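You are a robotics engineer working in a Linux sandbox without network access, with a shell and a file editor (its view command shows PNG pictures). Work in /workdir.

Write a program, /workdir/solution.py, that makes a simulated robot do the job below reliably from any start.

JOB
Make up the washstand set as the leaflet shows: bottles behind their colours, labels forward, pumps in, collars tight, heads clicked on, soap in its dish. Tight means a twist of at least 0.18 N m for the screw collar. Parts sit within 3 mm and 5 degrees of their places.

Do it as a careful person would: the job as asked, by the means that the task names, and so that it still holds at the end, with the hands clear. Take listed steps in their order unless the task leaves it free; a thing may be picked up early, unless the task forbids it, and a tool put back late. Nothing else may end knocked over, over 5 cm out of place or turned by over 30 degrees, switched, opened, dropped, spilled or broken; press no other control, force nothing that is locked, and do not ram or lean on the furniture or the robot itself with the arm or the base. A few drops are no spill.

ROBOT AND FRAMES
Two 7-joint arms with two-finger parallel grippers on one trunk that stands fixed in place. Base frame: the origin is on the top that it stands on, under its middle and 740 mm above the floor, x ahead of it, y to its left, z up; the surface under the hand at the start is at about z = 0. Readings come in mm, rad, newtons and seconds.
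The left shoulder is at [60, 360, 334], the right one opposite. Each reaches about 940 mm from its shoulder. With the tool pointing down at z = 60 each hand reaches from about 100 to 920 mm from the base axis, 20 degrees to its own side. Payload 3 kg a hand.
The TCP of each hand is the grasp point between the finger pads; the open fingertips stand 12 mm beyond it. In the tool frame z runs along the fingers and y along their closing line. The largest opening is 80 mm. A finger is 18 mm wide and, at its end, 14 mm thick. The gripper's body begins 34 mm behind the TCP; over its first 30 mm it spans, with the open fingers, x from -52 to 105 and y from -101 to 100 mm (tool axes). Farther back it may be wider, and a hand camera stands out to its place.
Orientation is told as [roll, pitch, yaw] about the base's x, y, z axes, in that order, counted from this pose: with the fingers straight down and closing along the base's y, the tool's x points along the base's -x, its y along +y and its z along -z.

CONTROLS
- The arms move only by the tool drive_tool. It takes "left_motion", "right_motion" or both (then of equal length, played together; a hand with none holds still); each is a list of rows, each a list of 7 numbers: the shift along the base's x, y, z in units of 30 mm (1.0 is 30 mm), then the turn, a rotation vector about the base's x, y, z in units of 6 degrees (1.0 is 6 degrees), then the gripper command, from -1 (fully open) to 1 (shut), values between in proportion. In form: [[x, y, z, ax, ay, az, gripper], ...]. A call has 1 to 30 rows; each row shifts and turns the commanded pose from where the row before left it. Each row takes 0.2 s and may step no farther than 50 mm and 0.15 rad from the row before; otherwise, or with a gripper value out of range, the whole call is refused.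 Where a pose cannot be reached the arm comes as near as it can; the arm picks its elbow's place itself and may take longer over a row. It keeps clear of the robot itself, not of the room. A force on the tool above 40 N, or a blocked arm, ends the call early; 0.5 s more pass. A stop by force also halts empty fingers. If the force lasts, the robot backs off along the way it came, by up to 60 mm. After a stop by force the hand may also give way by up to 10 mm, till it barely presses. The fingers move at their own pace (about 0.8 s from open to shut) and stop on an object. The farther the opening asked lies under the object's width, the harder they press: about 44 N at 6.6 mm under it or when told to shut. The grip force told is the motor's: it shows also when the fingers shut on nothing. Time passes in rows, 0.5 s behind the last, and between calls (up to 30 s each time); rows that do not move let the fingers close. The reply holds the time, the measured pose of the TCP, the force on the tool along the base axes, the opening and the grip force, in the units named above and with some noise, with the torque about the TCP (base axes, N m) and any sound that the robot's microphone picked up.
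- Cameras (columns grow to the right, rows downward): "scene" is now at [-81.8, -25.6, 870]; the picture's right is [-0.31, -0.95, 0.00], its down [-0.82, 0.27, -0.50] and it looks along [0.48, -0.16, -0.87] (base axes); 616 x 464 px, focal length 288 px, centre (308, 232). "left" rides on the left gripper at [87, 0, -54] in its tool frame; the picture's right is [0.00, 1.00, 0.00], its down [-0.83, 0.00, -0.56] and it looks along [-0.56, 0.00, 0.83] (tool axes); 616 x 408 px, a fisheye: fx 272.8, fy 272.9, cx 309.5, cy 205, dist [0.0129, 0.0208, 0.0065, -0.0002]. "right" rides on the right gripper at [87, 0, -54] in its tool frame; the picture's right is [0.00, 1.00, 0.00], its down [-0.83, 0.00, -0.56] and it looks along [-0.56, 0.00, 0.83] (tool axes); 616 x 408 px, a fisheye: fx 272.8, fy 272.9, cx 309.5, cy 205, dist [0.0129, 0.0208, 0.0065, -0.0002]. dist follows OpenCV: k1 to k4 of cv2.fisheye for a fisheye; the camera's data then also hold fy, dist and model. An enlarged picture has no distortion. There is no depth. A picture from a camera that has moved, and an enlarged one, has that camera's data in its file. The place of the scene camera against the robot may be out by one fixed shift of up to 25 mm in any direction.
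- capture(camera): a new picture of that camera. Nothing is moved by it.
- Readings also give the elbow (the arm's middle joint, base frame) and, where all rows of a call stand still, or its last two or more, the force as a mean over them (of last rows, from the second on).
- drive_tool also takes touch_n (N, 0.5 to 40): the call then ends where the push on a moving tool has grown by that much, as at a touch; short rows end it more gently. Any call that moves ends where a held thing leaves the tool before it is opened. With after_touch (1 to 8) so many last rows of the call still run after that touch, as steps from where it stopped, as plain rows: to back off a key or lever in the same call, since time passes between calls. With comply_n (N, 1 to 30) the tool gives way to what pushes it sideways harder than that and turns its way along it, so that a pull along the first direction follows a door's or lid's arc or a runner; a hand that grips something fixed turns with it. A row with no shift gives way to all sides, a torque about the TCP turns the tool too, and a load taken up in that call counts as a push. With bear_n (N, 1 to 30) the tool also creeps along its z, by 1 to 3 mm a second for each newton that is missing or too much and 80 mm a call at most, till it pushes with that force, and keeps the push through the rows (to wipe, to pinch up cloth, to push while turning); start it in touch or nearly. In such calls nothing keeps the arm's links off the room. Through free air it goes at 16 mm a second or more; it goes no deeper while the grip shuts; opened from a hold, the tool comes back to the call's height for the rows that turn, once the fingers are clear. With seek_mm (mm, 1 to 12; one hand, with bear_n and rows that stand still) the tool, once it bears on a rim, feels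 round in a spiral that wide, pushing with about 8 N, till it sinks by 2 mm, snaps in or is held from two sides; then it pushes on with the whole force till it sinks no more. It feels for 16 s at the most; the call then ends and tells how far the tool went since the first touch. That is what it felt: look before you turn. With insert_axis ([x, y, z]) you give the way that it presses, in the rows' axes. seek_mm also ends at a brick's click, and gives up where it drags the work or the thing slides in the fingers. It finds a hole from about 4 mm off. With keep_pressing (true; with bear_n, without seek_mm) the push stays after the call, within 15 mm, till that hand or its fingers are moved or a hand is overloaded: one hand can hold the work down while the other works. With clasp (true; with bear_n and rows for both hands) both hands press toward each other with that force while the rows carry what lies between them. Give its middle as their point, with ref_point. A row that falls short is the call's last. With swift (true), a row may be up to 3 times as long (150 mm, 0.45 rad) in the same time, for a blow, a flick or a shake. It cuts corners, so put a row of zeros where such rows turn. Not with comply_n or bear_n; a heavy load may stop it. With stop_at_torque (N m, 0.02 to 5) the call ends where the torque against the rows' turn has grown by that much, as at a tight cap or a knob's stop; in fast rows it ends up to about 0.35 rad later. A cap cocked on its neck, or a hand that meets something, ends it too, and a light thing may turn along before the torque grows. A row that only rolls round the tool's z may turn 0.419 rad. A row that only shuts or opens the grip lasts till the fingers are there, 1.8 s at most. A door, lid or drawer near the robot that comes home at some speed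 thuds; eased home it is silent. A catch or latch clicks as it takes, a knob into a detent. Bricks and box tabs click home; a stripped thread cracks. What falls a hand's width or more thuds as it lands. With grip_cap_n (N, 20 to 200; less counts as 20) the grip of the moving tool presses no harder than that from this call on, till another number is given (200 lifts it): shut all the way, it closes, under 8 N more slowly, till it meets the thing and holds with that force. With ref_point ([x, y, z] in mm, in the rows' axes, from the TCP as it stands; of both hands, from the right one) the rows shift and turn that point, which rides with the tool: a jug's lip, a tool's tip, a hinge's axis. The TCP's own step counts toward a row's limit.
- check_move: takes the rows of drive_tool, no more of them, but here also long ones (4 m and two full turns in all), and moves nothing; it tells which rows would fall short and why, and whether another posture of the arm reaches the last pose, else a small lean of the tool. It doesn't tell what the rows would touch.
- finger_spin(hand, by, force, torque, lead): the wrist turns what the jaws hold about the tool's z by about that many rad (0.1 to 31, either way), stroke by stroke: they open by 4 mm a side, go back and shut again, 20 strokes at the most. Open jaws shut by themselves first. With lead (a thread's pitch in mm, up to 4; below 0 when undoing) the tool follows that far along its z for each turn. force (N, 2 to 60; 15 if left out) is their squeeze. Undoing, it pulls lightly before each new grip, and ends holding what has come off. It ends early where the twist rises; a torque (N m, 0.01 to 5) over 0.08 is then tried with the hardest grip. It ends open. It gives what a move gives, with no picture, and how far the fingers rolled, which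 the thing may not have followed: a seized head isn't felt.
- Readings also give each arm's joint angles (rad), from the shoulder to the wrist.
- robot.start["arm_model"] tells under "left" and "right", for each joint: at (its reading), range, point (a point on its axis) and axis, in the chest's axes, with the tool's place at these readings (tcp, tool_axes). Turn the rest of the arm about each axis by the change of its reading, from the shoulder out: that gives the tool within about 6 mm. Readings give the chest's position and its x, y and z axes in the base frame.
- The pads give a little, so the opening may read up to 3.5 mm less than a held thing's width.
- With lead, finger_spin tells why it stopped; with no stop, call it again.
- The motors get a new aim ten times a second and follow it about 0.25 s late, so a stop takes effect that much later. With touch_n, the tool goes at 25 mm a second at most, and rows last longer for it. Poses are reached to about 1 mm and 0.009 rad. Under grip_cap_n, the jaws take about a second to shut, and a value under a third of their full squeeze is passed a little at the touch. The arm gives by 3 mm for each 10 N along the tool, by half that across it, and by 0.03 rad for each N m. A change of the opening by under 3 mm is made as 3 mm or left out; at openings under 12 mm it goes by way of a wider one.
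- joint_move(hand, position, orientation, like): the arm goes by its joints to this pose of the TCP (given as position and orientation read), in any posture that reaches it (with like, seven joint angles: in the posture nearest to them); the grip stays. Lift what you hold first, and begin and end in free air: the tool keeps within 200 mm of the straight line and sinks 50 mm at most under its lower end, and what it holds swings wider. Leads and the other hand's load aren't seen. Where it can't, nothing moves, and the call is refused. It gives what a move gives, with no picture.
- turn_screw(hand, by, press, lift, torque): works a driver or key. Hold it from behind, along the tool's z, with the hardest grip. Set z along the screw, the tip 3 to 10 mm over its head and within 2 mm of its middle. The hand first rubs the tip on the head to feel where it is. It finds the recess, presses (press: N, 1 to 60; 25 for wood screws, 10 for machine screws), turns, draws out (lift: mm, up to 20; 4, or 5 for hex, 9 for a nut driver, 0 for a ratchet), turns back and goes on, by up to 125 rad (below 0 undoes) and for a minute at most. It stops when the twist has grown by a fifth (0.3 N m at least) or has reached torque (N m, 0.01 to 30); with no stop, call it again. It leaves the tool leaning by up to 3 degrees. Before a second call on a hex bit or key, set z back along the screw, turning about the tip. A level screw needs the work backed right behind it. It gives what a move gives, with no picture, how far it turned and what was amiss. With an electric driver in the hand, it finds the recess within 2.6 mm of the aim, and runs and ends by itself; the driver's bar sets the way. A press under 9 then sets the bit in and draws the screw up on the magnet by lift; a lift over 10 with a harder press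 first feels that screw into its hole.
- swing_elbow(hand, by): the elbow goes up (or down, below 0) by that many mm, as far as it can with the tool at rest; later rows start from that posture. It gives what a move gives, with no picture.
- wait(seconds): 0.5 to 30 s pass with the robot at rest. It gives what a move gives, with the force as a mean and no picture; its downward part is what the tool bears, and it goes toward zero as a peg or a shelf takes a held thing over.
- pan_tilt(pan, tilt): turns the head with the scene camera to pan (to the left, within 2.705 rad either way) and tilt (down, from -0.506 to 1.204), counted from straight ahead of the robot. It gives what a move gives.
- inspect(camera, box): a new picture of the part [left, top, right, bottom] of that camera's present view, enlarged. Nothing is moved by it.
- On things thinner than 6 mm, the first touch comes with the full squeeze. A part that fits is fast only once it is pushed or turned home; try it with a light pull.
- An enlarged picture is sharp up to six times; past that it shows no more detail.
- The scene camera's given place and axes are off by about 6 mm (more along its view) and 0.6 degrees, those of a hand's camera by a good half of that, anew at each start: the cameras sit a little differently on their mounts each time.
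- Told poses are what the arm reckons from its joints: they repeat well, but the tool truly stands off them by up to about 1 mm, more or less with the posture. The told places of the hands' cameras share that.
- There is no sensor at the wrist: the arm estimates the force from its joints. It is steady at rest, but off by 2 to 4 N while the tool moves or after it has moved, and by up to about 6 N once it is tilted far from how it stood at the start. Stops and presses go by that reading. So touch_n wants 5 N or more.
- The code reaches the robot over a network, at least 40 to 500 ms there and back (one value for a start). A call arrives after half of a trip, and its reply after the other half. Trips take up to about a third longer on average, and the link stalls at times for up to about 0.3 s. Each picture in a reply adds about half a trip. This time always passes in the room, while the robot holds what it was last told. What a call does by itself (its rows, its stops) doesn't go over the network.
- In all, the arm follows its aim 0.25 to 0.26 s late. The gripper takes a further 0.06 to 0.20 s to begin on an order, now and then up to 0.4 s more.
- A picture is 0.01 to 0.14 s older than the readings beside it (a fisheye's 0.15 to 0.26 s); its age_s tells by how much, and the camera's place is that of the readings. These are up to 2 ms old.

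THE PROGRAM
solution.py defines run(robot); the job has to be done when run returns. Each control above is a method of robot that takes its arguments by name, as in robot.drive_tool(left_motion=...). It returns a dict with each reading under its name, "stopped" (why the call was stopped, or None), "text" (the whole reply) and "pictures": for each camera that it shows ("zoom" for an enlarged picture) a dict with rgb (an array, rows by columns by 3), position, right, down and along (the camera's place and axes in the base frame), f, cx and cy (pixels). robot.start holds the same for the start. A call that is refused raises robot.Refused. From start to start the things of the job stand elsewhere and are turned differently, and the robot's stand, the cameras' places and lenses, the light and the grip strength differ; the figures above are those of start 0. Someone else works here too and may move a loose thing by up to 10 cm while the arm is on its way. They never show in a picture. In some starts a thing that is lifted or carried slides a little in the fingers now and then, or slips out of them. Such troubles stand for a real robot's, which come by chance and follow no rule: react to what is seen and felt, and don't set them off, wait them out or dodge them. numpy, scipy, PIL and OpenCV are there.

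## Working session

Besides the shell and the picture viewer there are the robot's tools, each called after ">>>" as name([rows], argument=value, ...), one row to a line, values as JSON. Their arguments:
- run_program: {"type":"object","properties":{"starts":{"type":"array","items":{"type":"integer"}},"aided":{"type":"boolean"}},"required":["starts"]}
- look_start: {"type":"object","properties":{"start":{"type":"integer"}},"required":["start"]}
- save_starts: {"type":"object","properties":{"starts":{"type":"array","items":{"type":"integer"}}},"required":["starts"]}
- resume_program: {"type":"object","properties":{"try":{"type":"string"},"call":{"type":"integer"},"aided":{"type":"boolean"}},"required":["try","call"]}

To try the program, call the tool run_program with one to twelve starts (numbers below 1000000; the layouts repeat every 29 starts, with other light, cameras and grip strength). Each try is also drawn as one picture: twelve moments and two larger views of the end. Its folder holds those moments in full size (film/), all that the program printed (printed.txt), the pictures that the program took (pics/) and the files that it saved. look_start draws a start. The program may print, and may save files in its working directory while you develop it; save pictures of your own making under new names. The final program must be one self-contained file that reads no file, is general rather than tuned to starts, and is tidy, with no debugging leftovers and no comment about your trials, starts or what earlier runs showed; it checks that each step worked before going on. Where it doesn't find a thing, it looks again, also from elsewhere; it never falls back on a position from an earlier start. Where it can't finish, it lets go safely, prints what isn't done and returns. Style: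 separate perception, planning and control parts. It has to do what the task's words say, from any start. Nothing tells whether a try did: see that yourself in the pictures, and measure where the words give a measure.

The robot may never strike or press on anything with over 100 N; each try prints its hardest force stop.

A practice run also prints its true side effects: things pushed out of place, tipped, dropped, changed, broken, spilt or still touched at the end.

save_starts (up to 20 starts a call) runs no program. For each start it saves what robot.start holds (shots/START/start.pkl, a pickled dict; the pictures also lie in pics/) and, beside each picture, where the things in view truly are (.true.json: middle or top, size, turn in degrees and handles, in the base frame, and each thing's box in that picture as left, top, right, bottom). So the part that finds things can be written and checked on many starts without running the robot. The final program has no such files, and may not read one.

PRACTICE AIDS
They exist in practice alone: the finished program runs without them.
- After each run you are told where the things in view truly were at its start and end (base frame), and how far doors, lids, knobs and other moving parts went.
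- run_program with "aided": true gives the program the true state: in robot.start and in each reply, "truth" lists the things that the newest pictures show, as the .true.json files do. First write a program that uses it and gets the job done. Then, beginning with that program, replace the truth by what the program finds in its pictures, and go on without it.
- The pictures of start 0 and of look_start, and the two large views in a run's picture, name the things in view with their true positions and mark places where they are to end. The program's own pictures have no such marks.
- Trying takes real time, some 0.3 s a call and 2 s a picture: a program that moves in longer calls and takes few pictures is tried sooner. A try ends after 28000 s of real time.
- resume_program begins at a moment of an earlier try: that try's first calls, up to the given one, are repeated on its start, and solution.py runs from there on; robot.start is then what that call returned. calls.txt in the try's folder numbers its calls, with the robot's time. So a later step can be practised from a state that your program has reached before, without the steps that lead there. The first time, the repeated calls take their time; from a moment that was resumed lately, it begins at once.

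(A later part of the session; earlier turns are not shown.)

```bash
cd /workdir; ls -la . src dev runs; wc -l src/*.py dev/*.py; cat src/p1_shapes.py
```

```text
.:
total 48
drwxr-xr-x  9 agent agent 4096 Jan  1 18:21 .
drwxr-xr-x 22 root  root  4096 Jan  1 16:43 ..
drwxr-xr-x  2 agent agent 4096 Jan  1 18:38 dev
-rw-r--r--  1 agent agent  827 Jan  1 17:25 mont.py
drwxr-xr-x  2 agent agent 4096 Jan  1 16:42 pics
drwxr-xr-x  9 agent agent 4096 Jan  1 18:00 runs
drwxr-xr-x 22 agent agent 4096 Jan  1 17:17 shots
-rw-r--r--  1 agent agent 6587 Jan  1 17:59 solution.py
drwxr-xr-x  2 agent agent 4096 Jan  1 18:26 src
drwxr-xr-x  3 agent agent 4096 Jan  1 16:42 start0
drwxr-xr-x  2 agent agent 4096 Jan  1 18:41 tmp

dev:
total 88
drwxr-xr-x 2 agent agent 4096 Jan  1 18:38 .
drwxr-xr-x 9 agent agent 4096 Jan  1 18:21 ..
-rw-r--r-- 1 agent agent 3893 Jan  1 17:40 ba.py
-rw-r--r-- 1 agent agent 2596 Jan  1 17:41 ba2.py
-rw-r--r-- 1 agent agent 1694 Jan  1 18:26 base.py
-rw-r--r-- 1 agent agent 1896 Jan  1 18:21 colstat.py
-rw-r--r-- 1 agent agent  176 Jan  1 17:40 e0.npy
-rw-r--r-- 1 agent agent 2672 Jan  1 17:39 kin0.py
-rw-r--r-- 1 agent agent 1283 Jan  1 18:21 look_hand.py
-rw-r--r-- 1 agent agent 1101 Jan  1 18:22 m_bottle.py
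-rw-r--r-- 1 agent agent 1285 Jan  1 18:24 m_mast.py
-rw-r--r-- 1 agent agent 2392 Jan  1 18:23 m_rest.py
-rw-r--r-- 1 agent agent 3726 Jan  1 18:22 measure.py
-rw-r--r-- 1 agent agent  663 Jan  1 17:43 ml.py
-rw-r--r-- 1 agent agent 1850 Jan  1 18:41 t_plan.py
-rw-r--r-- 1 agent agent 1018 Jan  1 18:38 t_soap.py
-rw-r--r-- 1 agent agent 2390 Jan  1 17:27 x2.py
-rw-r--r-- 1 agent agent 1963 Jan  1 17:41 x3.py
-rw-r--r-- 1 agent agent 2593 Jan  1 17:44 x4.py
-rw-r--r-- 1 agent agent 2404 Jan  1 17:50 x5.py
-rw-r--r-- 1 agent agent 2850 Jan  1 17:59 x6.py
-rw-r--r-- 1 agent agent 3737 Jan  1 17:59 xlib.py

runs:
total 36
drwxr-xr-x 9 agent agent 4096 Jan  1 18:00 .
drwxr-xr-x 9 agent agent 4096 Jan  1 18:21 ..
drwxr-xr-x 3 agent agent 4096 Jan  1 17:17 002_start1
drwxr-xr-x 4 agent agent 4096 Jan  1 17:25 003_start0
drwxr-xr-x 4 agent agent 4096 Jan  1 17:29 004_start0
drwxr-xr-x 4 agent agent 4096 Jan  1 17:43 005_start0
drwxr-xr-x 4 agent agent 4096 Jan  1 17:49 006_start0
drwxr-xr-x 4 agent agent 4096 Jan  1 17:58 007_start0
drwxr-xr-x 4 agent agent 4096 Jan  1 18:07 008_start0

src:
total 52
drwxr-xr-x 2 agent agent  4096 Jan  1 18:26 .
drwxr-xr-x 9 agent agent  4096 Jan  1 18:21 ..
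-rw-r--r-- 1 agent agent  6067 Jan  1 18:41 p1_shapes.py
-rw-r--r-- 1 agent agent  6598 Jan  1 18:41 p1b_models.py
-rw-r--r-- 1 agent agent 12461 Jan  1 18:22 p2_see.py
-rw-r--r-- 1 agent agent 11661 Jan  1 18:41 p4_plan.py
  177 src/p1_shapes.py
  123 src/p1b_models.py
  251 src/p2_see.py
  230 src/p4_plan.py
   66 dev/ba.py
   41 dev/ba2.py
   29 dev/base.py
   30 dev/colstat.py
   53 dev/kin0.py
   19 dev/look_hand.py
   19 dev/m_bottle.py
   19 dev/m_mast.py
   36 dev/m_rest.py
   51 dev/measure.py
   10 dev/ml.py
   21 dev/t_plan.py
   15 dev/t_soap.py
   46 dev/x2.py
   38 dev/x3.py
   40 dev/x4.py
   40 dev/x5.py
   41 dev/x6.py
   63 dev/xlib.py
 1458 total
"""Makes up the washstand set with the right arm and its hand camera.

The file has five parts: geometry and shapes, perception, planning, control and the job.
Lengths are in mm and angles in rad; a pose is a 4 x 4 matrix in the base frame.
"""
import itertools
from dataclasses import dataclass, field

import cv2
import numpy as np
from scipy.spatial.transform import Rotation

# ======================================================================================
# Geometry and shapes
# ======================================================================================

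DEG = np.pi / 180
UP = np.array([0.0, 0.0, 1.0])
TOOL_DOWN = np.diag([-1.0, 1.0, -1.0])
CORNERS = np.array(list(itertools.product((0, 1), repeat=3)))


class Trouble(Exception):
    """A step did not go as planned."""


def turn(axis, angle):
    """Rotation matrices about a coordinate axis (0, 1 or 2), one for each angle."""
    angle = np.asarray(angle, float)
    i, j = (axis + 1) % 3, (axis + 2) % 3
    matrix = np.zeros(angle.shape + (3, 3))
    matrix[..., axis, axis] = 1
    matrix[..., i, i] = matrix[..., j, j] = np.cos(angle)
    matrix[..., j, i] = np.sin(angle)
    matrix[..., i, j] = -np.sin(angle)
    return matrix


def make_pose(position=(0, 0, 0), rotation=np.eye(3)):
    position, rotation = np.asarray(position, float), np.asarray(rotation, float)
    pose = np.zeros(np.broadcast_shapes(position.shape[:-1], rotation.shape[:-2]) + (4, 4))
    pose[..., :3, :3], pose[..., :3, 3], pose[..., 3, 3] = rotation, position, 1
    return pose


def flat_pose(x, y, z=0.0, yaw=0.0):
    return make_pose((x, y, z), turn(2, yaw))


def tool_rotation(heading, lean):
    """The tool pointing down, camera opposite the heading, wrist leaning toward the heading."""
    return turn(2, heading) @ turn(1, lean) @ TOOL_DOWN


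def inverse(pose):
    return np.linalg.inv(pose)


def place(pose, points):
    return np.asarray(points, float) @ pose[:3, :3].T + pose[:3, 3]


def shifted(pose, offset):
    return make_pose(offset) @ pose


def raised(pose, height):
    return shifted(pose, height * UP)


def spun(pose, centre, angle):
    """The pose turned about the vertical line through a point."""
    return make_pose(centre, turn(2, angle)) @ shifted(pose, -np.asarray(centre))


def wrap(angle, period=2 * np.pi):
    return (angle + period / 2) % period - period / 2


def unit(vectors):
    return vectors / np.maximum(np.linalg.norm(vectors, axis=-1, keepdims=True), 1e-12)


def yaw_of(pose):
    return np.arctan2(pose[..., 1, 0], pose[..., 0, 0])


def tilt_of(pose):
    return np.arccos(np.clip(pose[..., 2, 2], -1, 1))


def rotation_vector(rotation):
    return Rotation.from_matrix(rotation).as_rotvec()


def from_rotation_vector(vector):
    return Rotation.from_rotvec(vector).as_matrix()


def angle_between(a, b):
    return np.linalg.norm(rotation_vector(a[:3, :3].T @ b[:3, :3]))


def box(x, y, z):
    """A box as its lowest and highest corner; a single number means that far to both sides."""
    return np.array([span if np.ndim(span) else (-span, span) for span in (x, y, z)], float).T


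def box_corners(extent):
    return extent[CORNERS, np.arange(3)]


def box_skin(extent, step):
    """Points on the top and the sides of a box."""
    counts = np.ceil((extent[1] - extent[0]) / step).astype(int) + 1
    grid = np.stack(np.meshgrid(*map(np.linspace, extent[0], extent[1], counts)), -1).reshape(-1, 3)
    on_top_or_side = (grid == extent[1]).any(1) | (grid[:, :2] == extent[0, :2]).any(1)
    return grid[on_top_or_side]


def sheet(corner, across, along, step):
    """Points on the parallelogram that two edges span from a corner."""
    a, b = (np.linspace(0, 1, 2 + int(np.linalg.norm(edge) / size)) for edge, size in zip((across, along), step))
    return (corner + a[:, None, None] * across + b[:, None] * along).reshape(-1, 3)


def ring(radius, z, count=36):
    angles = np.linspace(0, 2 * np.pi, count, endpoint=False)
    return np.stack([radius * np.cos(angles), radius * np.sin(angles), np.full(count, z)], 1)


def lathe(*profile):
    """Corners of a round convex body, from (radius, z) pairs."""
    return np.vstack([ring(radius, z) for radius, z in profile])


def rounded_box(half_x, half_y, bottom, top, radius):
    slopes = np.linspace(-np.pi / 2, np.pi / 2, 9)
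    ball = np.vstack([ring(np.cos(s), np.sin(s), 16) for s in slopes]).round(6)
    core = box(half_x - radius, half_y - radius, (bottom + radius, top - radius))
    return np.vstack([corner + radius * ball[(ball * (2 * side - 1) >= 0).all(1)]
                      for corner, side in zip(box_corners(core), CORNERS)])


def tube(start, end, radius):
    start, end = np.array(start, float), np.array(end, float)
    across = np.linalg.svd((end - start)[None])[2][1:]
    rim = ring(radius, 0, 12)[:, :2] @ across
    return np.vstack([start + rim, end + rim])


def loop(points):
    """The edges of a closed polygon, as pairs of points."""
    points = np.asarray(points, float)
    return np.stack([points, np.roll(points, -1, 0)], 1)


def rectangle(x, y, half_x, half_y, z):
    return loop([(x - half_x, y - half_y, z), (x + half_x, y - half_y, z),
                 (x + half_x, y + half_y, z), (x - half_x, y + half_y, z)])


@dataclass
class Shape:
    """A thing's form in its own frame."""
    pieces: list                 # convex point sets whose union gives the outline
    boxes: list                  # a coarse hull, for hiding and for collisions
    creases: np.ndarray = field(default_factory=lambda: np.zeros((0, 2, 3)))
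    skin: np.ndarray = None      # points for collisions; those on the boxes if left out

    def __post_init__(self):
        corners = np.vstack([box_corners(extent) for extent in self.boxes])
        self.bounds = np.array([corners.min(0), corners.max(0)])
        self.middle = self.bounds.mean(0)
        self.radius = np.linalg.norm(self.bounds[1] - self.middle)
        if self.skin is None:
            self.skin = np.vstack([box_skin(extent, np.clip(self.radius / 14, 6, 24)) for extent in self.boxes])
```

```bash
cd /workdir; cat src/p1b_models.py src/p2_see.py
```

```text
def rounded_square(half, radius, z):
    quarter = np.linspace(0, np.pi / 2, 7)
    arc = np.stack([half - radius * (1 - np.cos(quarter)), half - radius * (1 - np.sin(quarter)), np.full(7, z)], 1)
    return np.vstack([arc @ turn(2, k * np.pi / 2).T for k in range(4)])


def finger_boxes(opening, margin=0.0):
    half, grow = opening / 2, np.array([[-margin], [margin]])
    return [np.sort(extent * (1, side, 1), 0) + grow for side in (-1, 1) for extent in (
        box(9.5, (half, half + 15), (-6, 12)),
        box(10, (half + 4, half + 21), (-18, -6)),
        box(10.5, (half + 10, half + 27), (-34, -18)))]


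# The hand without its fingers, in the tool frame: body, block, camera on its stalk, cable and knob.
HAND_BOXES = [box(21, 102, (-60, -34)), box(24, 104, (-112, -60)), box((-52, 0), 19, (-82, -43)),
              box((0, 80), 6, (-98, -64)), box((76, 100), 14, (-82, -46)), box((76, 109), 14, (-72, -57)),
              box(8, (0, 104), (-126, -112)), box(26, (-91, 0), (-158, -112))]
WRIST_DRUMS = [box(33, 1, (-108, -85)), box(45, 1, (-300, -108))]      # round about the tool's axis


def hand_screens(opening):
    """What of the hand hides things from its own camera."""
    return finger_boxes(opening, 1.3) + [box((-30, 22), 105, (-110, -33))]


# The caddy's front is its -y side; so are a bottle's label and a head's spout.
POCKET_X, POCKET_Y, POCKET_FLOOR = (-80.0, 0.0, 80.0), 35.4, 12.0
MARK_Y, BLOCK_TOP, LEDGE_TOP = -2.0, 36.0, 18.2
DISH = flat_pose(0, -45, 10)
STAND_HOLES, STAND_TOP = (-60.0, 0.0, 60.0), 124.0
BOARD_TOP = 8.0
NECK_TOP = 113.0             # this and the next heights count from the bottle's foot
STEM_TOP = NECK_TOP + 34.0
COLLAR_LOOSE, COLLAR_TIGHT = 107.5, 100.0
HEAD_HOME = 138.5
THREAD_PITCH = 2.9

CADDY = Shape(
    pieces=[], boxes=[box(122, (-6.3, 73), (0, BLOCK_TOP)), box(122, (-73, -6.3), (0, LEDGE_TOP))],
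    creases=np.vstack([rectangle(0, 33.35, 122, 39.65, BLOCK_TOP)[1:], rectangle(0, -49, 122, 24, LEDGE_TOP)[[0, 1, 3]],
                       rectangle(0, DISH[1, 3], 34.65, 23.7, LEDGE_TOP),
                       *[rectangle(x, POCKET_Y, 28.2, 28.2, BLOCK_TOP) for x in POCKET_X]]))
BOTTLE = Shape(
    pieces=[np.vstack([rounded_square(*level) for level in (
        (22, 1, 0), (24.8, 2.5, 1.5), (26, 3.6, 5), (26, 3.6, 83.5), (24.9, 3.6, 88), (21, 3.6, 93))]),
        lathe((11.9, 93), (11.9, NECK_TOP))],
    boxes=[box(26, 26, (0, 91)), box(12, 12, (91, NECK_TOP))], creases=loop(ring(8.9, NECK_TOP)))
INSERT = Shape(
    pieces=[lathe((12.15, 0), (12.15, 2.6)), lathe((7, 2.6), (7, 14.5), (6, 15.5)), lathe((4, 15.5), (4, 32.6), (3.1, 33.9)),
            lathe((7.8, 0), (7.8, -34.5), (2.65, -48)), lathe((2.65, -48), (2.65, -105))],
    boxes=[box(12, 12, (0, 2.6)), box(7, 7, (-45, 15.5)), box(4, 4, (-105, 34))])
COLLAR = Shape(pieces=[lathe((15.85, 0), (15.95, 18.4))], boxes=[box(15, 15, (0, 18.4))], creases=loop(ring(7.8, 18.4)))
HEAD = Shape(
    pieces=[lathe((7.8, 0), (7.8, 11.8)), lathe((12.2, 11.8), (12.7, 12.3), (12.7, 22), (12.2, 22.7), (6, 23.7)),
            tube((0, 0, 17.8), (0, -30.7, 17.8), 3.25), tube((0, -29.7, 18.3), (0, -34.4, 13.6), 2.95)],
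    boxes=[box(7.8, 7.8, (0, 12)), box(12, 12, (12, 24)), box(3.3, (-36, 0), (12, 21))])
SOAP = Shape(pieces=[rounded_box(31.05, 20.1, 0, 23.8, 5.2)], boxes=[box(31, 20, (0, 24))])
STAND = Shape([], [box(100, 40, (0, 10)), box(100, 18, (0, STAND_TOP))])
LEAFLET = Shape(
    pieces=[], boxes=[box(208, 95 * (1 - level / 8), (33 * level - 33, 33 * level - 1)) for level in range(1, 8)],
    creases=loop([(-210, -96.5, 0), (210, -96.5, 0), (210, 0, 265), (-210, 0, 265)]),
    skin=np.vstack([sheet((-210, -97, 0), (420, 0, 0), (0, 96, 265), (16, 7)),
                    sheet((-210, 97, 0), (420, 0, 0), (0, -96, 265), (40, 20))]))
WALL = Shape([], [box(380, (70, 72), (0, 700))])      # a bound for the wall behind the leaflet, in its frame
MAST = Shape([], [box(42, 42, (0, 80)), box((-110, 74), 29, (75, 104))]
             + [box((-24 - z / 8, 26 - z / 9), 16 + z / 60, (z, z + 100)) for z in range(100, 900, 100)])
ARM_FOOT = Shape([], [box((-155, 0), 97, (0, 40)), box((-140, 0), 75, (0, 140)), box(72, 72, (0, 400))])
ARM_FOOT.skin = np.vstack([box_skin(extent, 18) for extent in ARM_FOOT.boxes[:2]]
                          + [ring(73 if z < 150 else 64, z, 28) for z in range(0, 400, 15)])


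def resting(*turns_and_heights):
    return [make_pose(height * UP, rotation) for rotation, height in turns_and_heights]


@dataclass
class Kind:
    """How parts of one sort look, lie and may be gripped."""
    name: str
    shape: Shape
    grip_height: float       # of the pads' middle on the part
    tip_floor: float         # the fingertips stay above this height on the part
    grips: list              # the hand's heading on the part (degrees), width, y of the pads' middle, cost
    leans: tuple             # of the hand on the upright part, in degrees
    symmetry: int            # the part fits its place after a turn by this many degrees; 0: after any
    look_alike: int          # its outline is the same after a turn by this many degrees; 0: after any
    rests: list              # how it lies on a flat top: upright first, if it can stand


ALL_ROUND = range(0, 360, 15)
LEANS = (-30, -20, -10, 0, 10, 20, 27, 34, 41, 48, 54)
BOTTLES = Kind('bottle', BOTTLE, 82, 72, [(heading, 52, 0, 0) for heading in (0, 90, 180, 270)], LEANS, 360, 90,
               resting((np.eye(3), 0), (turn(1, 90 * DEG), 26)))
INSERTS = Kind('pump', INSERT, 13.5, 4.2, [(heading, 14, 0, 0) for heading in ALL_ROUND], LEANS[:-1], 0, 0,
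               resting((turn(1, 84.8 * DEG), 12.1)))
COLLARS = Kind('collar', COLLAR, 15, 3.5, [(heading, 32, 0, 0) for heading in ALL_ROUND], LEANS, 0, 0,
               resting((np.eye(3), 0), (turn(1, 90 * DEG), 16)))
HEADS = Kind('head', HEAD, 17, 3.5,
             [(side + off, 25.4, 0, (off / 25) ** 2) for side in (90, 270) for off in range(-36, 37, 12)]
             + [(side, 49, -11.7, 8) for side in (0, 180)], LEANS, 360, 360, resting((np.eye(3), 0)))
SOAPS = Kind('soap', SOAP, 18, 9,
             [(side, 62, y, abs(y) / 4) for side in (90, 270) for y in (-8, -4, 0, 4, 8)]
             + [(side, 40, 0, 0) for side in (0, 180)], (-25, -15, -6, -3) + LEANS, 180, 180, resting((np.eye(3), 0)))


@dataclass(eq=False)
class Thing:
    name: str
    shape: Shape
    pose: np.ndarray
    colour: str = None
    kind: Kind = None

    @property
    def middle(self):
        return place(self.pose, self.shape.middle)

    @property
    def screen(self):
        return self.pose, self.shape.boxes


# ======================================================================================
# Perception
# ======================================================================================

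CAMERA_IN_TOOL = make_pose((86.4, 0, -53.9), [[0, -0.8267, -0.5626], [1, 0, 0], [0, -0.5626, 0.8267]])
COARSE = (14, 10, 7, 5, 3.5)     # how far an outline looks for its edges, step by step
FINE = (2.5, 1.6, 1.0, 0.7, 0.7)


def ramp(values, low, high):
    return np.clip((values - low) / (high - low), 0, 1)


# How like a colour a pixel is, from its red/green, blue/green and brightness against the wood's.
COLOURS = {
    'yellow': lambda r, b, v: ramp(-b - r, 0.4, 0.8) * ramp(r, -0.6, -0.4) * ramp(v, -1.3, -0.9),
    'green': lambda r, b, v: ramp(-r - 0.5 * b, 0.35, 0.65) * ramp(r, -0.35, -0.55) * ramp(b, 0.5, 0.3),
    'purple': lambda r, b, v: ramp(b, 0.55, 0.85) * ramp(r, -0.3, -0.15),
    'pink': lambda r, b, v: (ramp(r + 0.55 * b, 0.06, 0.15) * ramp(r, 0.45, 0.3) * ramp(b, 0.02, 0.16)
                             * ramp(b, 0.75, 0.6) * ramp(v, -0.8, -0.5)),
    'black': lambda r, b, v: ramp(v - 0.9 * np.clip(b, -0.3, 0.45), -0.8, -1.3) * ramp(b, 0.9, 0.7)
                             * ramp(r, -0.7, -0.5),
    'pale': lambda r, b, v: (ramp(b - r, 0.25, 0.5) * ramp(b, 0.8, 0.65) * ramp(r, -0.55, -0.42)
                             * ramp(r, -0.04, -0.12) * ramp(v, -1.0, -0.6)),
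    'wood': lambda r, b, v: (ramp(b - r, 0.5, 0.3) * ramp(b, -0.65, -0.45) * ramp(abs(r + 0.4 * b), 0.22, 0.12)
                             * ramp(v, -1.5, -1.1)),
}


def tints(rgb):
    logs = np.log(cv2.GaussianBlur(rgb.astype(np.float32), (0, 0), 0.7) + 6)
    return np.dstack([logs[..., 0] - logs[..., 1], logs[..., 2] - logs[..., 1], logs.max(2)])


def read(image, pixels):
    """The image's values at pixel places given as rows of (column, row) pairs."""
    return cv2.remap(image, pixels.astype(np.float32), None, cv2.INTER_LINEAR, borderMode=cv2.BORDER_REPLICATE)


def to_pixels(lens, local):
    """Projects points that are given in the camera's axes."""
    x, y, z = np.moveaxis(local, -1, 0)
    if lens.get('model') == 'fisheye':
        across = np.hypot(x, y) + 1e-9
        angle = np.minimum(np.arctan2(across, z), 1.5)
        gain = angle * np.polyval(np.r_[lens['dist'][::-1], 1], angle ** 2) / across
    else:
        gain = 1 / np.maximum(z, 1.0)
    return np.stack([lens['cx'] - 0.5 + lens['f'] * gain * x,
                     lens['cy'] - 0.5 + lens.get('fy', lens['f']) * gain * y], -1)


def blocked(eye, points, blockers):
    """Which of the points lie behind or inside any of the (pose, boxes) pairs, seen from the eye."""
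    hidden = np.zeros(len(points), bool)
    for pose, boxes in blockers:
        back, boxes = inverse(pose), np.array(boxes)
        start = place(back, eye)
        way = place(back, points) - start
        way[abs(way) < 1e-9] = 1e-9
        low, high = ((boxes[:, side, None] - start) / way for side in (0, 1))
        enter, leave = np.minimum(low, high).max(2), np.maximum(low, high).min(2)
        hidden |= ((enter < leave) & (enter < 1) & (leave > 0)).any(0)
    return hidden


@dataclass
class Calibration:
    """What is learnt about the hand camera at the start."""
    mount: np.ndarray = field(default_factory=lambda: np.eye(4))   # its true pose against the told one
    wood: np.ndarray = None                                        # the table's tints


class Picture:
    """A picture of the hand camera, with the hand as it stood."""

    def __init__(self, data, calibration, hand):
        self.rgb, self.calibration, self.hand = data['rgb'], calibration, hand
        self.lens = {key: value for key, value in data.items() if key != 'rgb'}
        left, _, right = np.linalg.svd(np.stack([data['right'], data['down'], data['along']], 1))
        self.told = make_pose(data['position'], left @ right)
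        self.maps = {}

    @property
    def camera(self):
        return self.told @ self.calibration.mount

    @property
    def eye(self):
        return self.camera[:3, 3]

    def project(self, points):
        camera = self.camera
        return to_pixels(self.lens, (points - camera[:3, 3]) @ camera[:3, :3])

    def shows(self, points, blockers=()):
        pixels = self.project(points)
        inside = ((pixels > 4) & (pixels < np.array(self.rgb.shape[1::-1]) - 5)).all(1)
        inside &= unit(points - self.eye) @ self.camera[:3, 2] > 0.5
        inside[inside] = ~blocked(self.eye, points[inside], [self.hand, *blockers])
        return inside

    def map(self, name):
        """The smoothed picture ('rgb'), or how like a colour each pixel is."""
        if name not in self.maps:
            if name == 'rgb':
                self.maps[name] = cv2.GaussianBlur(self.rgb.astype(np.float32), (0, 0), 0.8)
            else:
                against_wood = np.moveaxis(tints(self.rgb) - self.calibration.wood, 2, 0)
                self.maps[name] = COLOURS[name](*against_wood).astype(np.float32)
        return self.maps[name]

    def likeness(self, colour, points):
        return read(self.map(colour), self.project(points)[None])[0]


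def spread_along(edges, lengths, step):
    """Evenly spaced points on the edges, and the edge that each lies on."""
    ends = np.cumsum(lengths)
    marks = np.arange(step / 2, ends[-1], step)
    index = np.searchsorted(ends, marks)
    share = ((ends[index] - marks) / lengths[index])[:, None]
    return edges[index, 0] * share + edges[index, 1] * (1 - share), index


def outline(picture, shape, pose, count=160):
    """Points of the shape's outline and creases: places, outward normals in the picture, which are outline."""
    pieces = [place(pose, piece) for piece in shape.pieces]
    mask = np.zeros(picture.rgb.shape[:2], np.uint8)
    edges = []
    for piece in pieces:
        pixels = np.clip(picture.project(piece), -1e4, 1e4).astype(np.float32)
        hull = cv2.convexHull(pixels, clockwise=False, returnPoints=False)[:, 0]
        cv2.fillConvexPoly(mask, np.round(pixels[hull] * 16).astype(np.int32), 1, shift=4)
        edges.append(loop(piece[hull]))
    outer_count = sum(map(len, edges))
    edges = np.vstack(edges + [place(pose, shape.creases)])
    along = np.diff(picture.project(edges), axis=1)[:, 0]
    lengths = np.linalg.norm(along, axis=1) + 1e-9
    points, index = spread_along(edges, lengths, lengths.sum() / count)
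    normals, outer = unit(along[index])[:, ::-1] * (1, -1), index < outer_count
    covered = read(mask, (picture.project(points) + 2.5 * normals)[None])[0] > 0
    keep = ~(outer & covered)
    return points[keep], normals[keep], outer[keep]


@dataclass
class Edges:
    """Edges found next to a shape's outline in one picture."""
    points: np.ndarray       # on the shape
    slopes: np.ndarray       # mm that the outline moves outward for a mm that a point moves
    offsets: np.ndarray      # mm from the outline out to the edge
    strengths: np.ndarray
    contrasts: np.ndarray    # the thing's colour inside the outline less that outside; nan at creases
    pixel: float             # mm for a pixel
    total: int               # outline points, the hidden ones too


def find_edges(picture, shape, colour, pose, reach, blockers):
    points, normals, outer = outline(picture, shape, pose)
    total = len(points)
    shown = picture.shows(points, blockers)
    if shown.sum() < 8:
        return None
    points, normals, outer = points[shown], normals[shown], outer[shown]
    pixels = picture.project(points)
    slopes = np.stack([((picture.project(points + 0.1 * axis) - pixels) * normals).sum(1) / 0.1
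                       for axis in np.eye(3)], 1)
    scales = np.linalg.norm(slopes, axis=1)
    steps = np.maximum(reach * scales, 2.5) / 10
    line = pixels[:, None] + normals[:, None] * (steps[:, None] * np.arange(-15, 16))[..., None]

    rgb, own = read(picture.map('rgb'), line), read(picture.map(colour), line)
    change = np.linalg.norm(rgb[:, 6:27] - rgb[:, 4:25], axis=2) / np.minimum(2 * steps, 2.5)[:, None]
    sums = np.cumsum(own, 1)
    fall = (sums[:, 4:25] - sums[:, 0:21] - sums[:, 9:30] + sums[:, 5:26]) / 4
    belief = np.where(outer[:, None], 0.08 + np.maximum(fall, 0), 0.5)
    softened = change / (change + 0.25 * rgb[:, 5:26].mean(2) + 8)
    best = (softened * belief * np.exp(-0.5 * (np.arange(-10, 11) / 8) ** 2))[:, 1:-1].argmax(1) + 1
    rows = np.arange(len(points))
    for _ in range(3):
        best = np.clip(best + change[rows[:, None], best[:, None] + (-1, 0, 1)].argmax(1) - 1, 1, 19)
    before, peak, after = (change[rows, best + side] for side in (-1, 0, 1))
    between = np.clip(0.5 * (after - before) / np.maximum(2 * peak - before - after, 1e-6), -1, 1)
    strengths = ramp(softened[rows, best], 0.04, 0.2) * ramp(belief[rows, best], -0.1, 0.4)

    gap = np.maximum(1.2 * scales, 2)[:, None] * normals
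    inner, beyond = read(picture.map(colour), np.stack([pixels - gap, pixels + gap]))
    return Edges(points, slopes / scales[:, None], (best + between - 10) * steps / scales, strengths,
                 np.where(outer, inner - beyond, np.nan), 1 / np.median(scales), total)


@dataclass
class Fit:
    pose: np.ndarray
    seen: float = 0.0        # share of the outline that is in view
    contrast: float = 0.0    # how much the thing's colour ends at the outline
    sharp: float = 0.0       # share of the outline in view with an edge right on it

    @property
    def score(self):
        return (self.contrast + self.sharp) / 2 * min(1.0, self.seen / 0.25)


def fit_pose(pictures, shape, colour, pose, slack, blockers=(), reaches=COARSE + FINE,
             axes=np.eye(3), mount_slack=None):
    """Moves the shape from a first pose till its outline lies on the pictures' edges.

    slack tells how far the pose may be out, along and about the given axes. With mount_slack
    the camera's mount is corrected in the same go.
    """
    first, calibration = pose, pictures[0].calibration
    firmness = 1 / np.r_[slack, np.full(6, 1e-6) if mount_slack is None else mount_slack] ** 2
    found = []
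    for reach in reaches:
        centre = place(pose, shape.middle)
        own = [] if shape.pieces else [(pose, [extent + [[0.4], [-0.4]] for extent in shape.boxes])]
        found = [(picture, find_edges(picture, shape, colour, pose, reach, [*blockers, *own]))
                 for picture in pictures]
        found = [(picture, edges) for picture, edges in found if edges]
        if not found:
            return Fit(pose)
        rates = np.vstack([np.hstack([
            edges.slopes @ axes, np.cross(edges.points - centre, edges.slopes) @ axes,
            -edges.slopes @ picture.camera[:3, :3],
            -np.cross(edges.points - picture.eye, edges.slopes) @ picture.camera[:3, :3]])
            for picture, edges in found])
        offsets = np.concatenate([edges.offsets for _, edges in found])
        noise = np.concatenate([np.full(len(edges.points), max(0.15, 0.6 * edges.pixel, reach / 5))
                                for _, edges in found])
        trust = np.concatenate([edges.strengths * 30 / edges.total for _, edges in found]) / noise ** 2
        drift = np.r_[(centre - place(first, shape.middle)) @ axes,
                      rotation_vector(pose[:3, :3] @ first[:3, :3].T) @ axes,
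                      calibration.mount[:3, 3], rotation_vector(calibration.mount[:3, :3])]
        drift[6:] *= mount_slack is not None
        step = np.zeros(12)
        for width in (4, 2, 1.5, 1.5):
            weights = trust / (1 + ((offsets - rates @ step) / (width * noise)) ** 2) ** 2
            step = np.linalg.solve((rates.T * weights) @ rates + np.diag(firmness),
                                   rates.T @ (weights * offsets) - firmness * drift)
        move = make_pose(centre + axes @ step[:3], from_rotation_vector(axes @ step[3:6]))
        pose = move @ shifted(pose, -centre)
        if mount_slack is not None:
            calibration.mount = calibration.mount @ make_pose(step[6:9], from_rotation_vector(step[9:]))
    sharp = np.concatenate([(abs(e.offsets) < max(0.45, 1.2 * e.pixel)) & (e.strengths > 0.15) for _, e in found])
    contrasts = np.concatenate([edges.contrasts for _, edges in found])
    contrasts = contrasts[~np.isnan(contrasts)] if shape.pieces else sharp
    seen = max(len(edges.points) / edges.total for _, edges in found)
    return Fit(pose, seen, contrasts.mean() if len(contrasts) else 0.0, sharp.mean())
```

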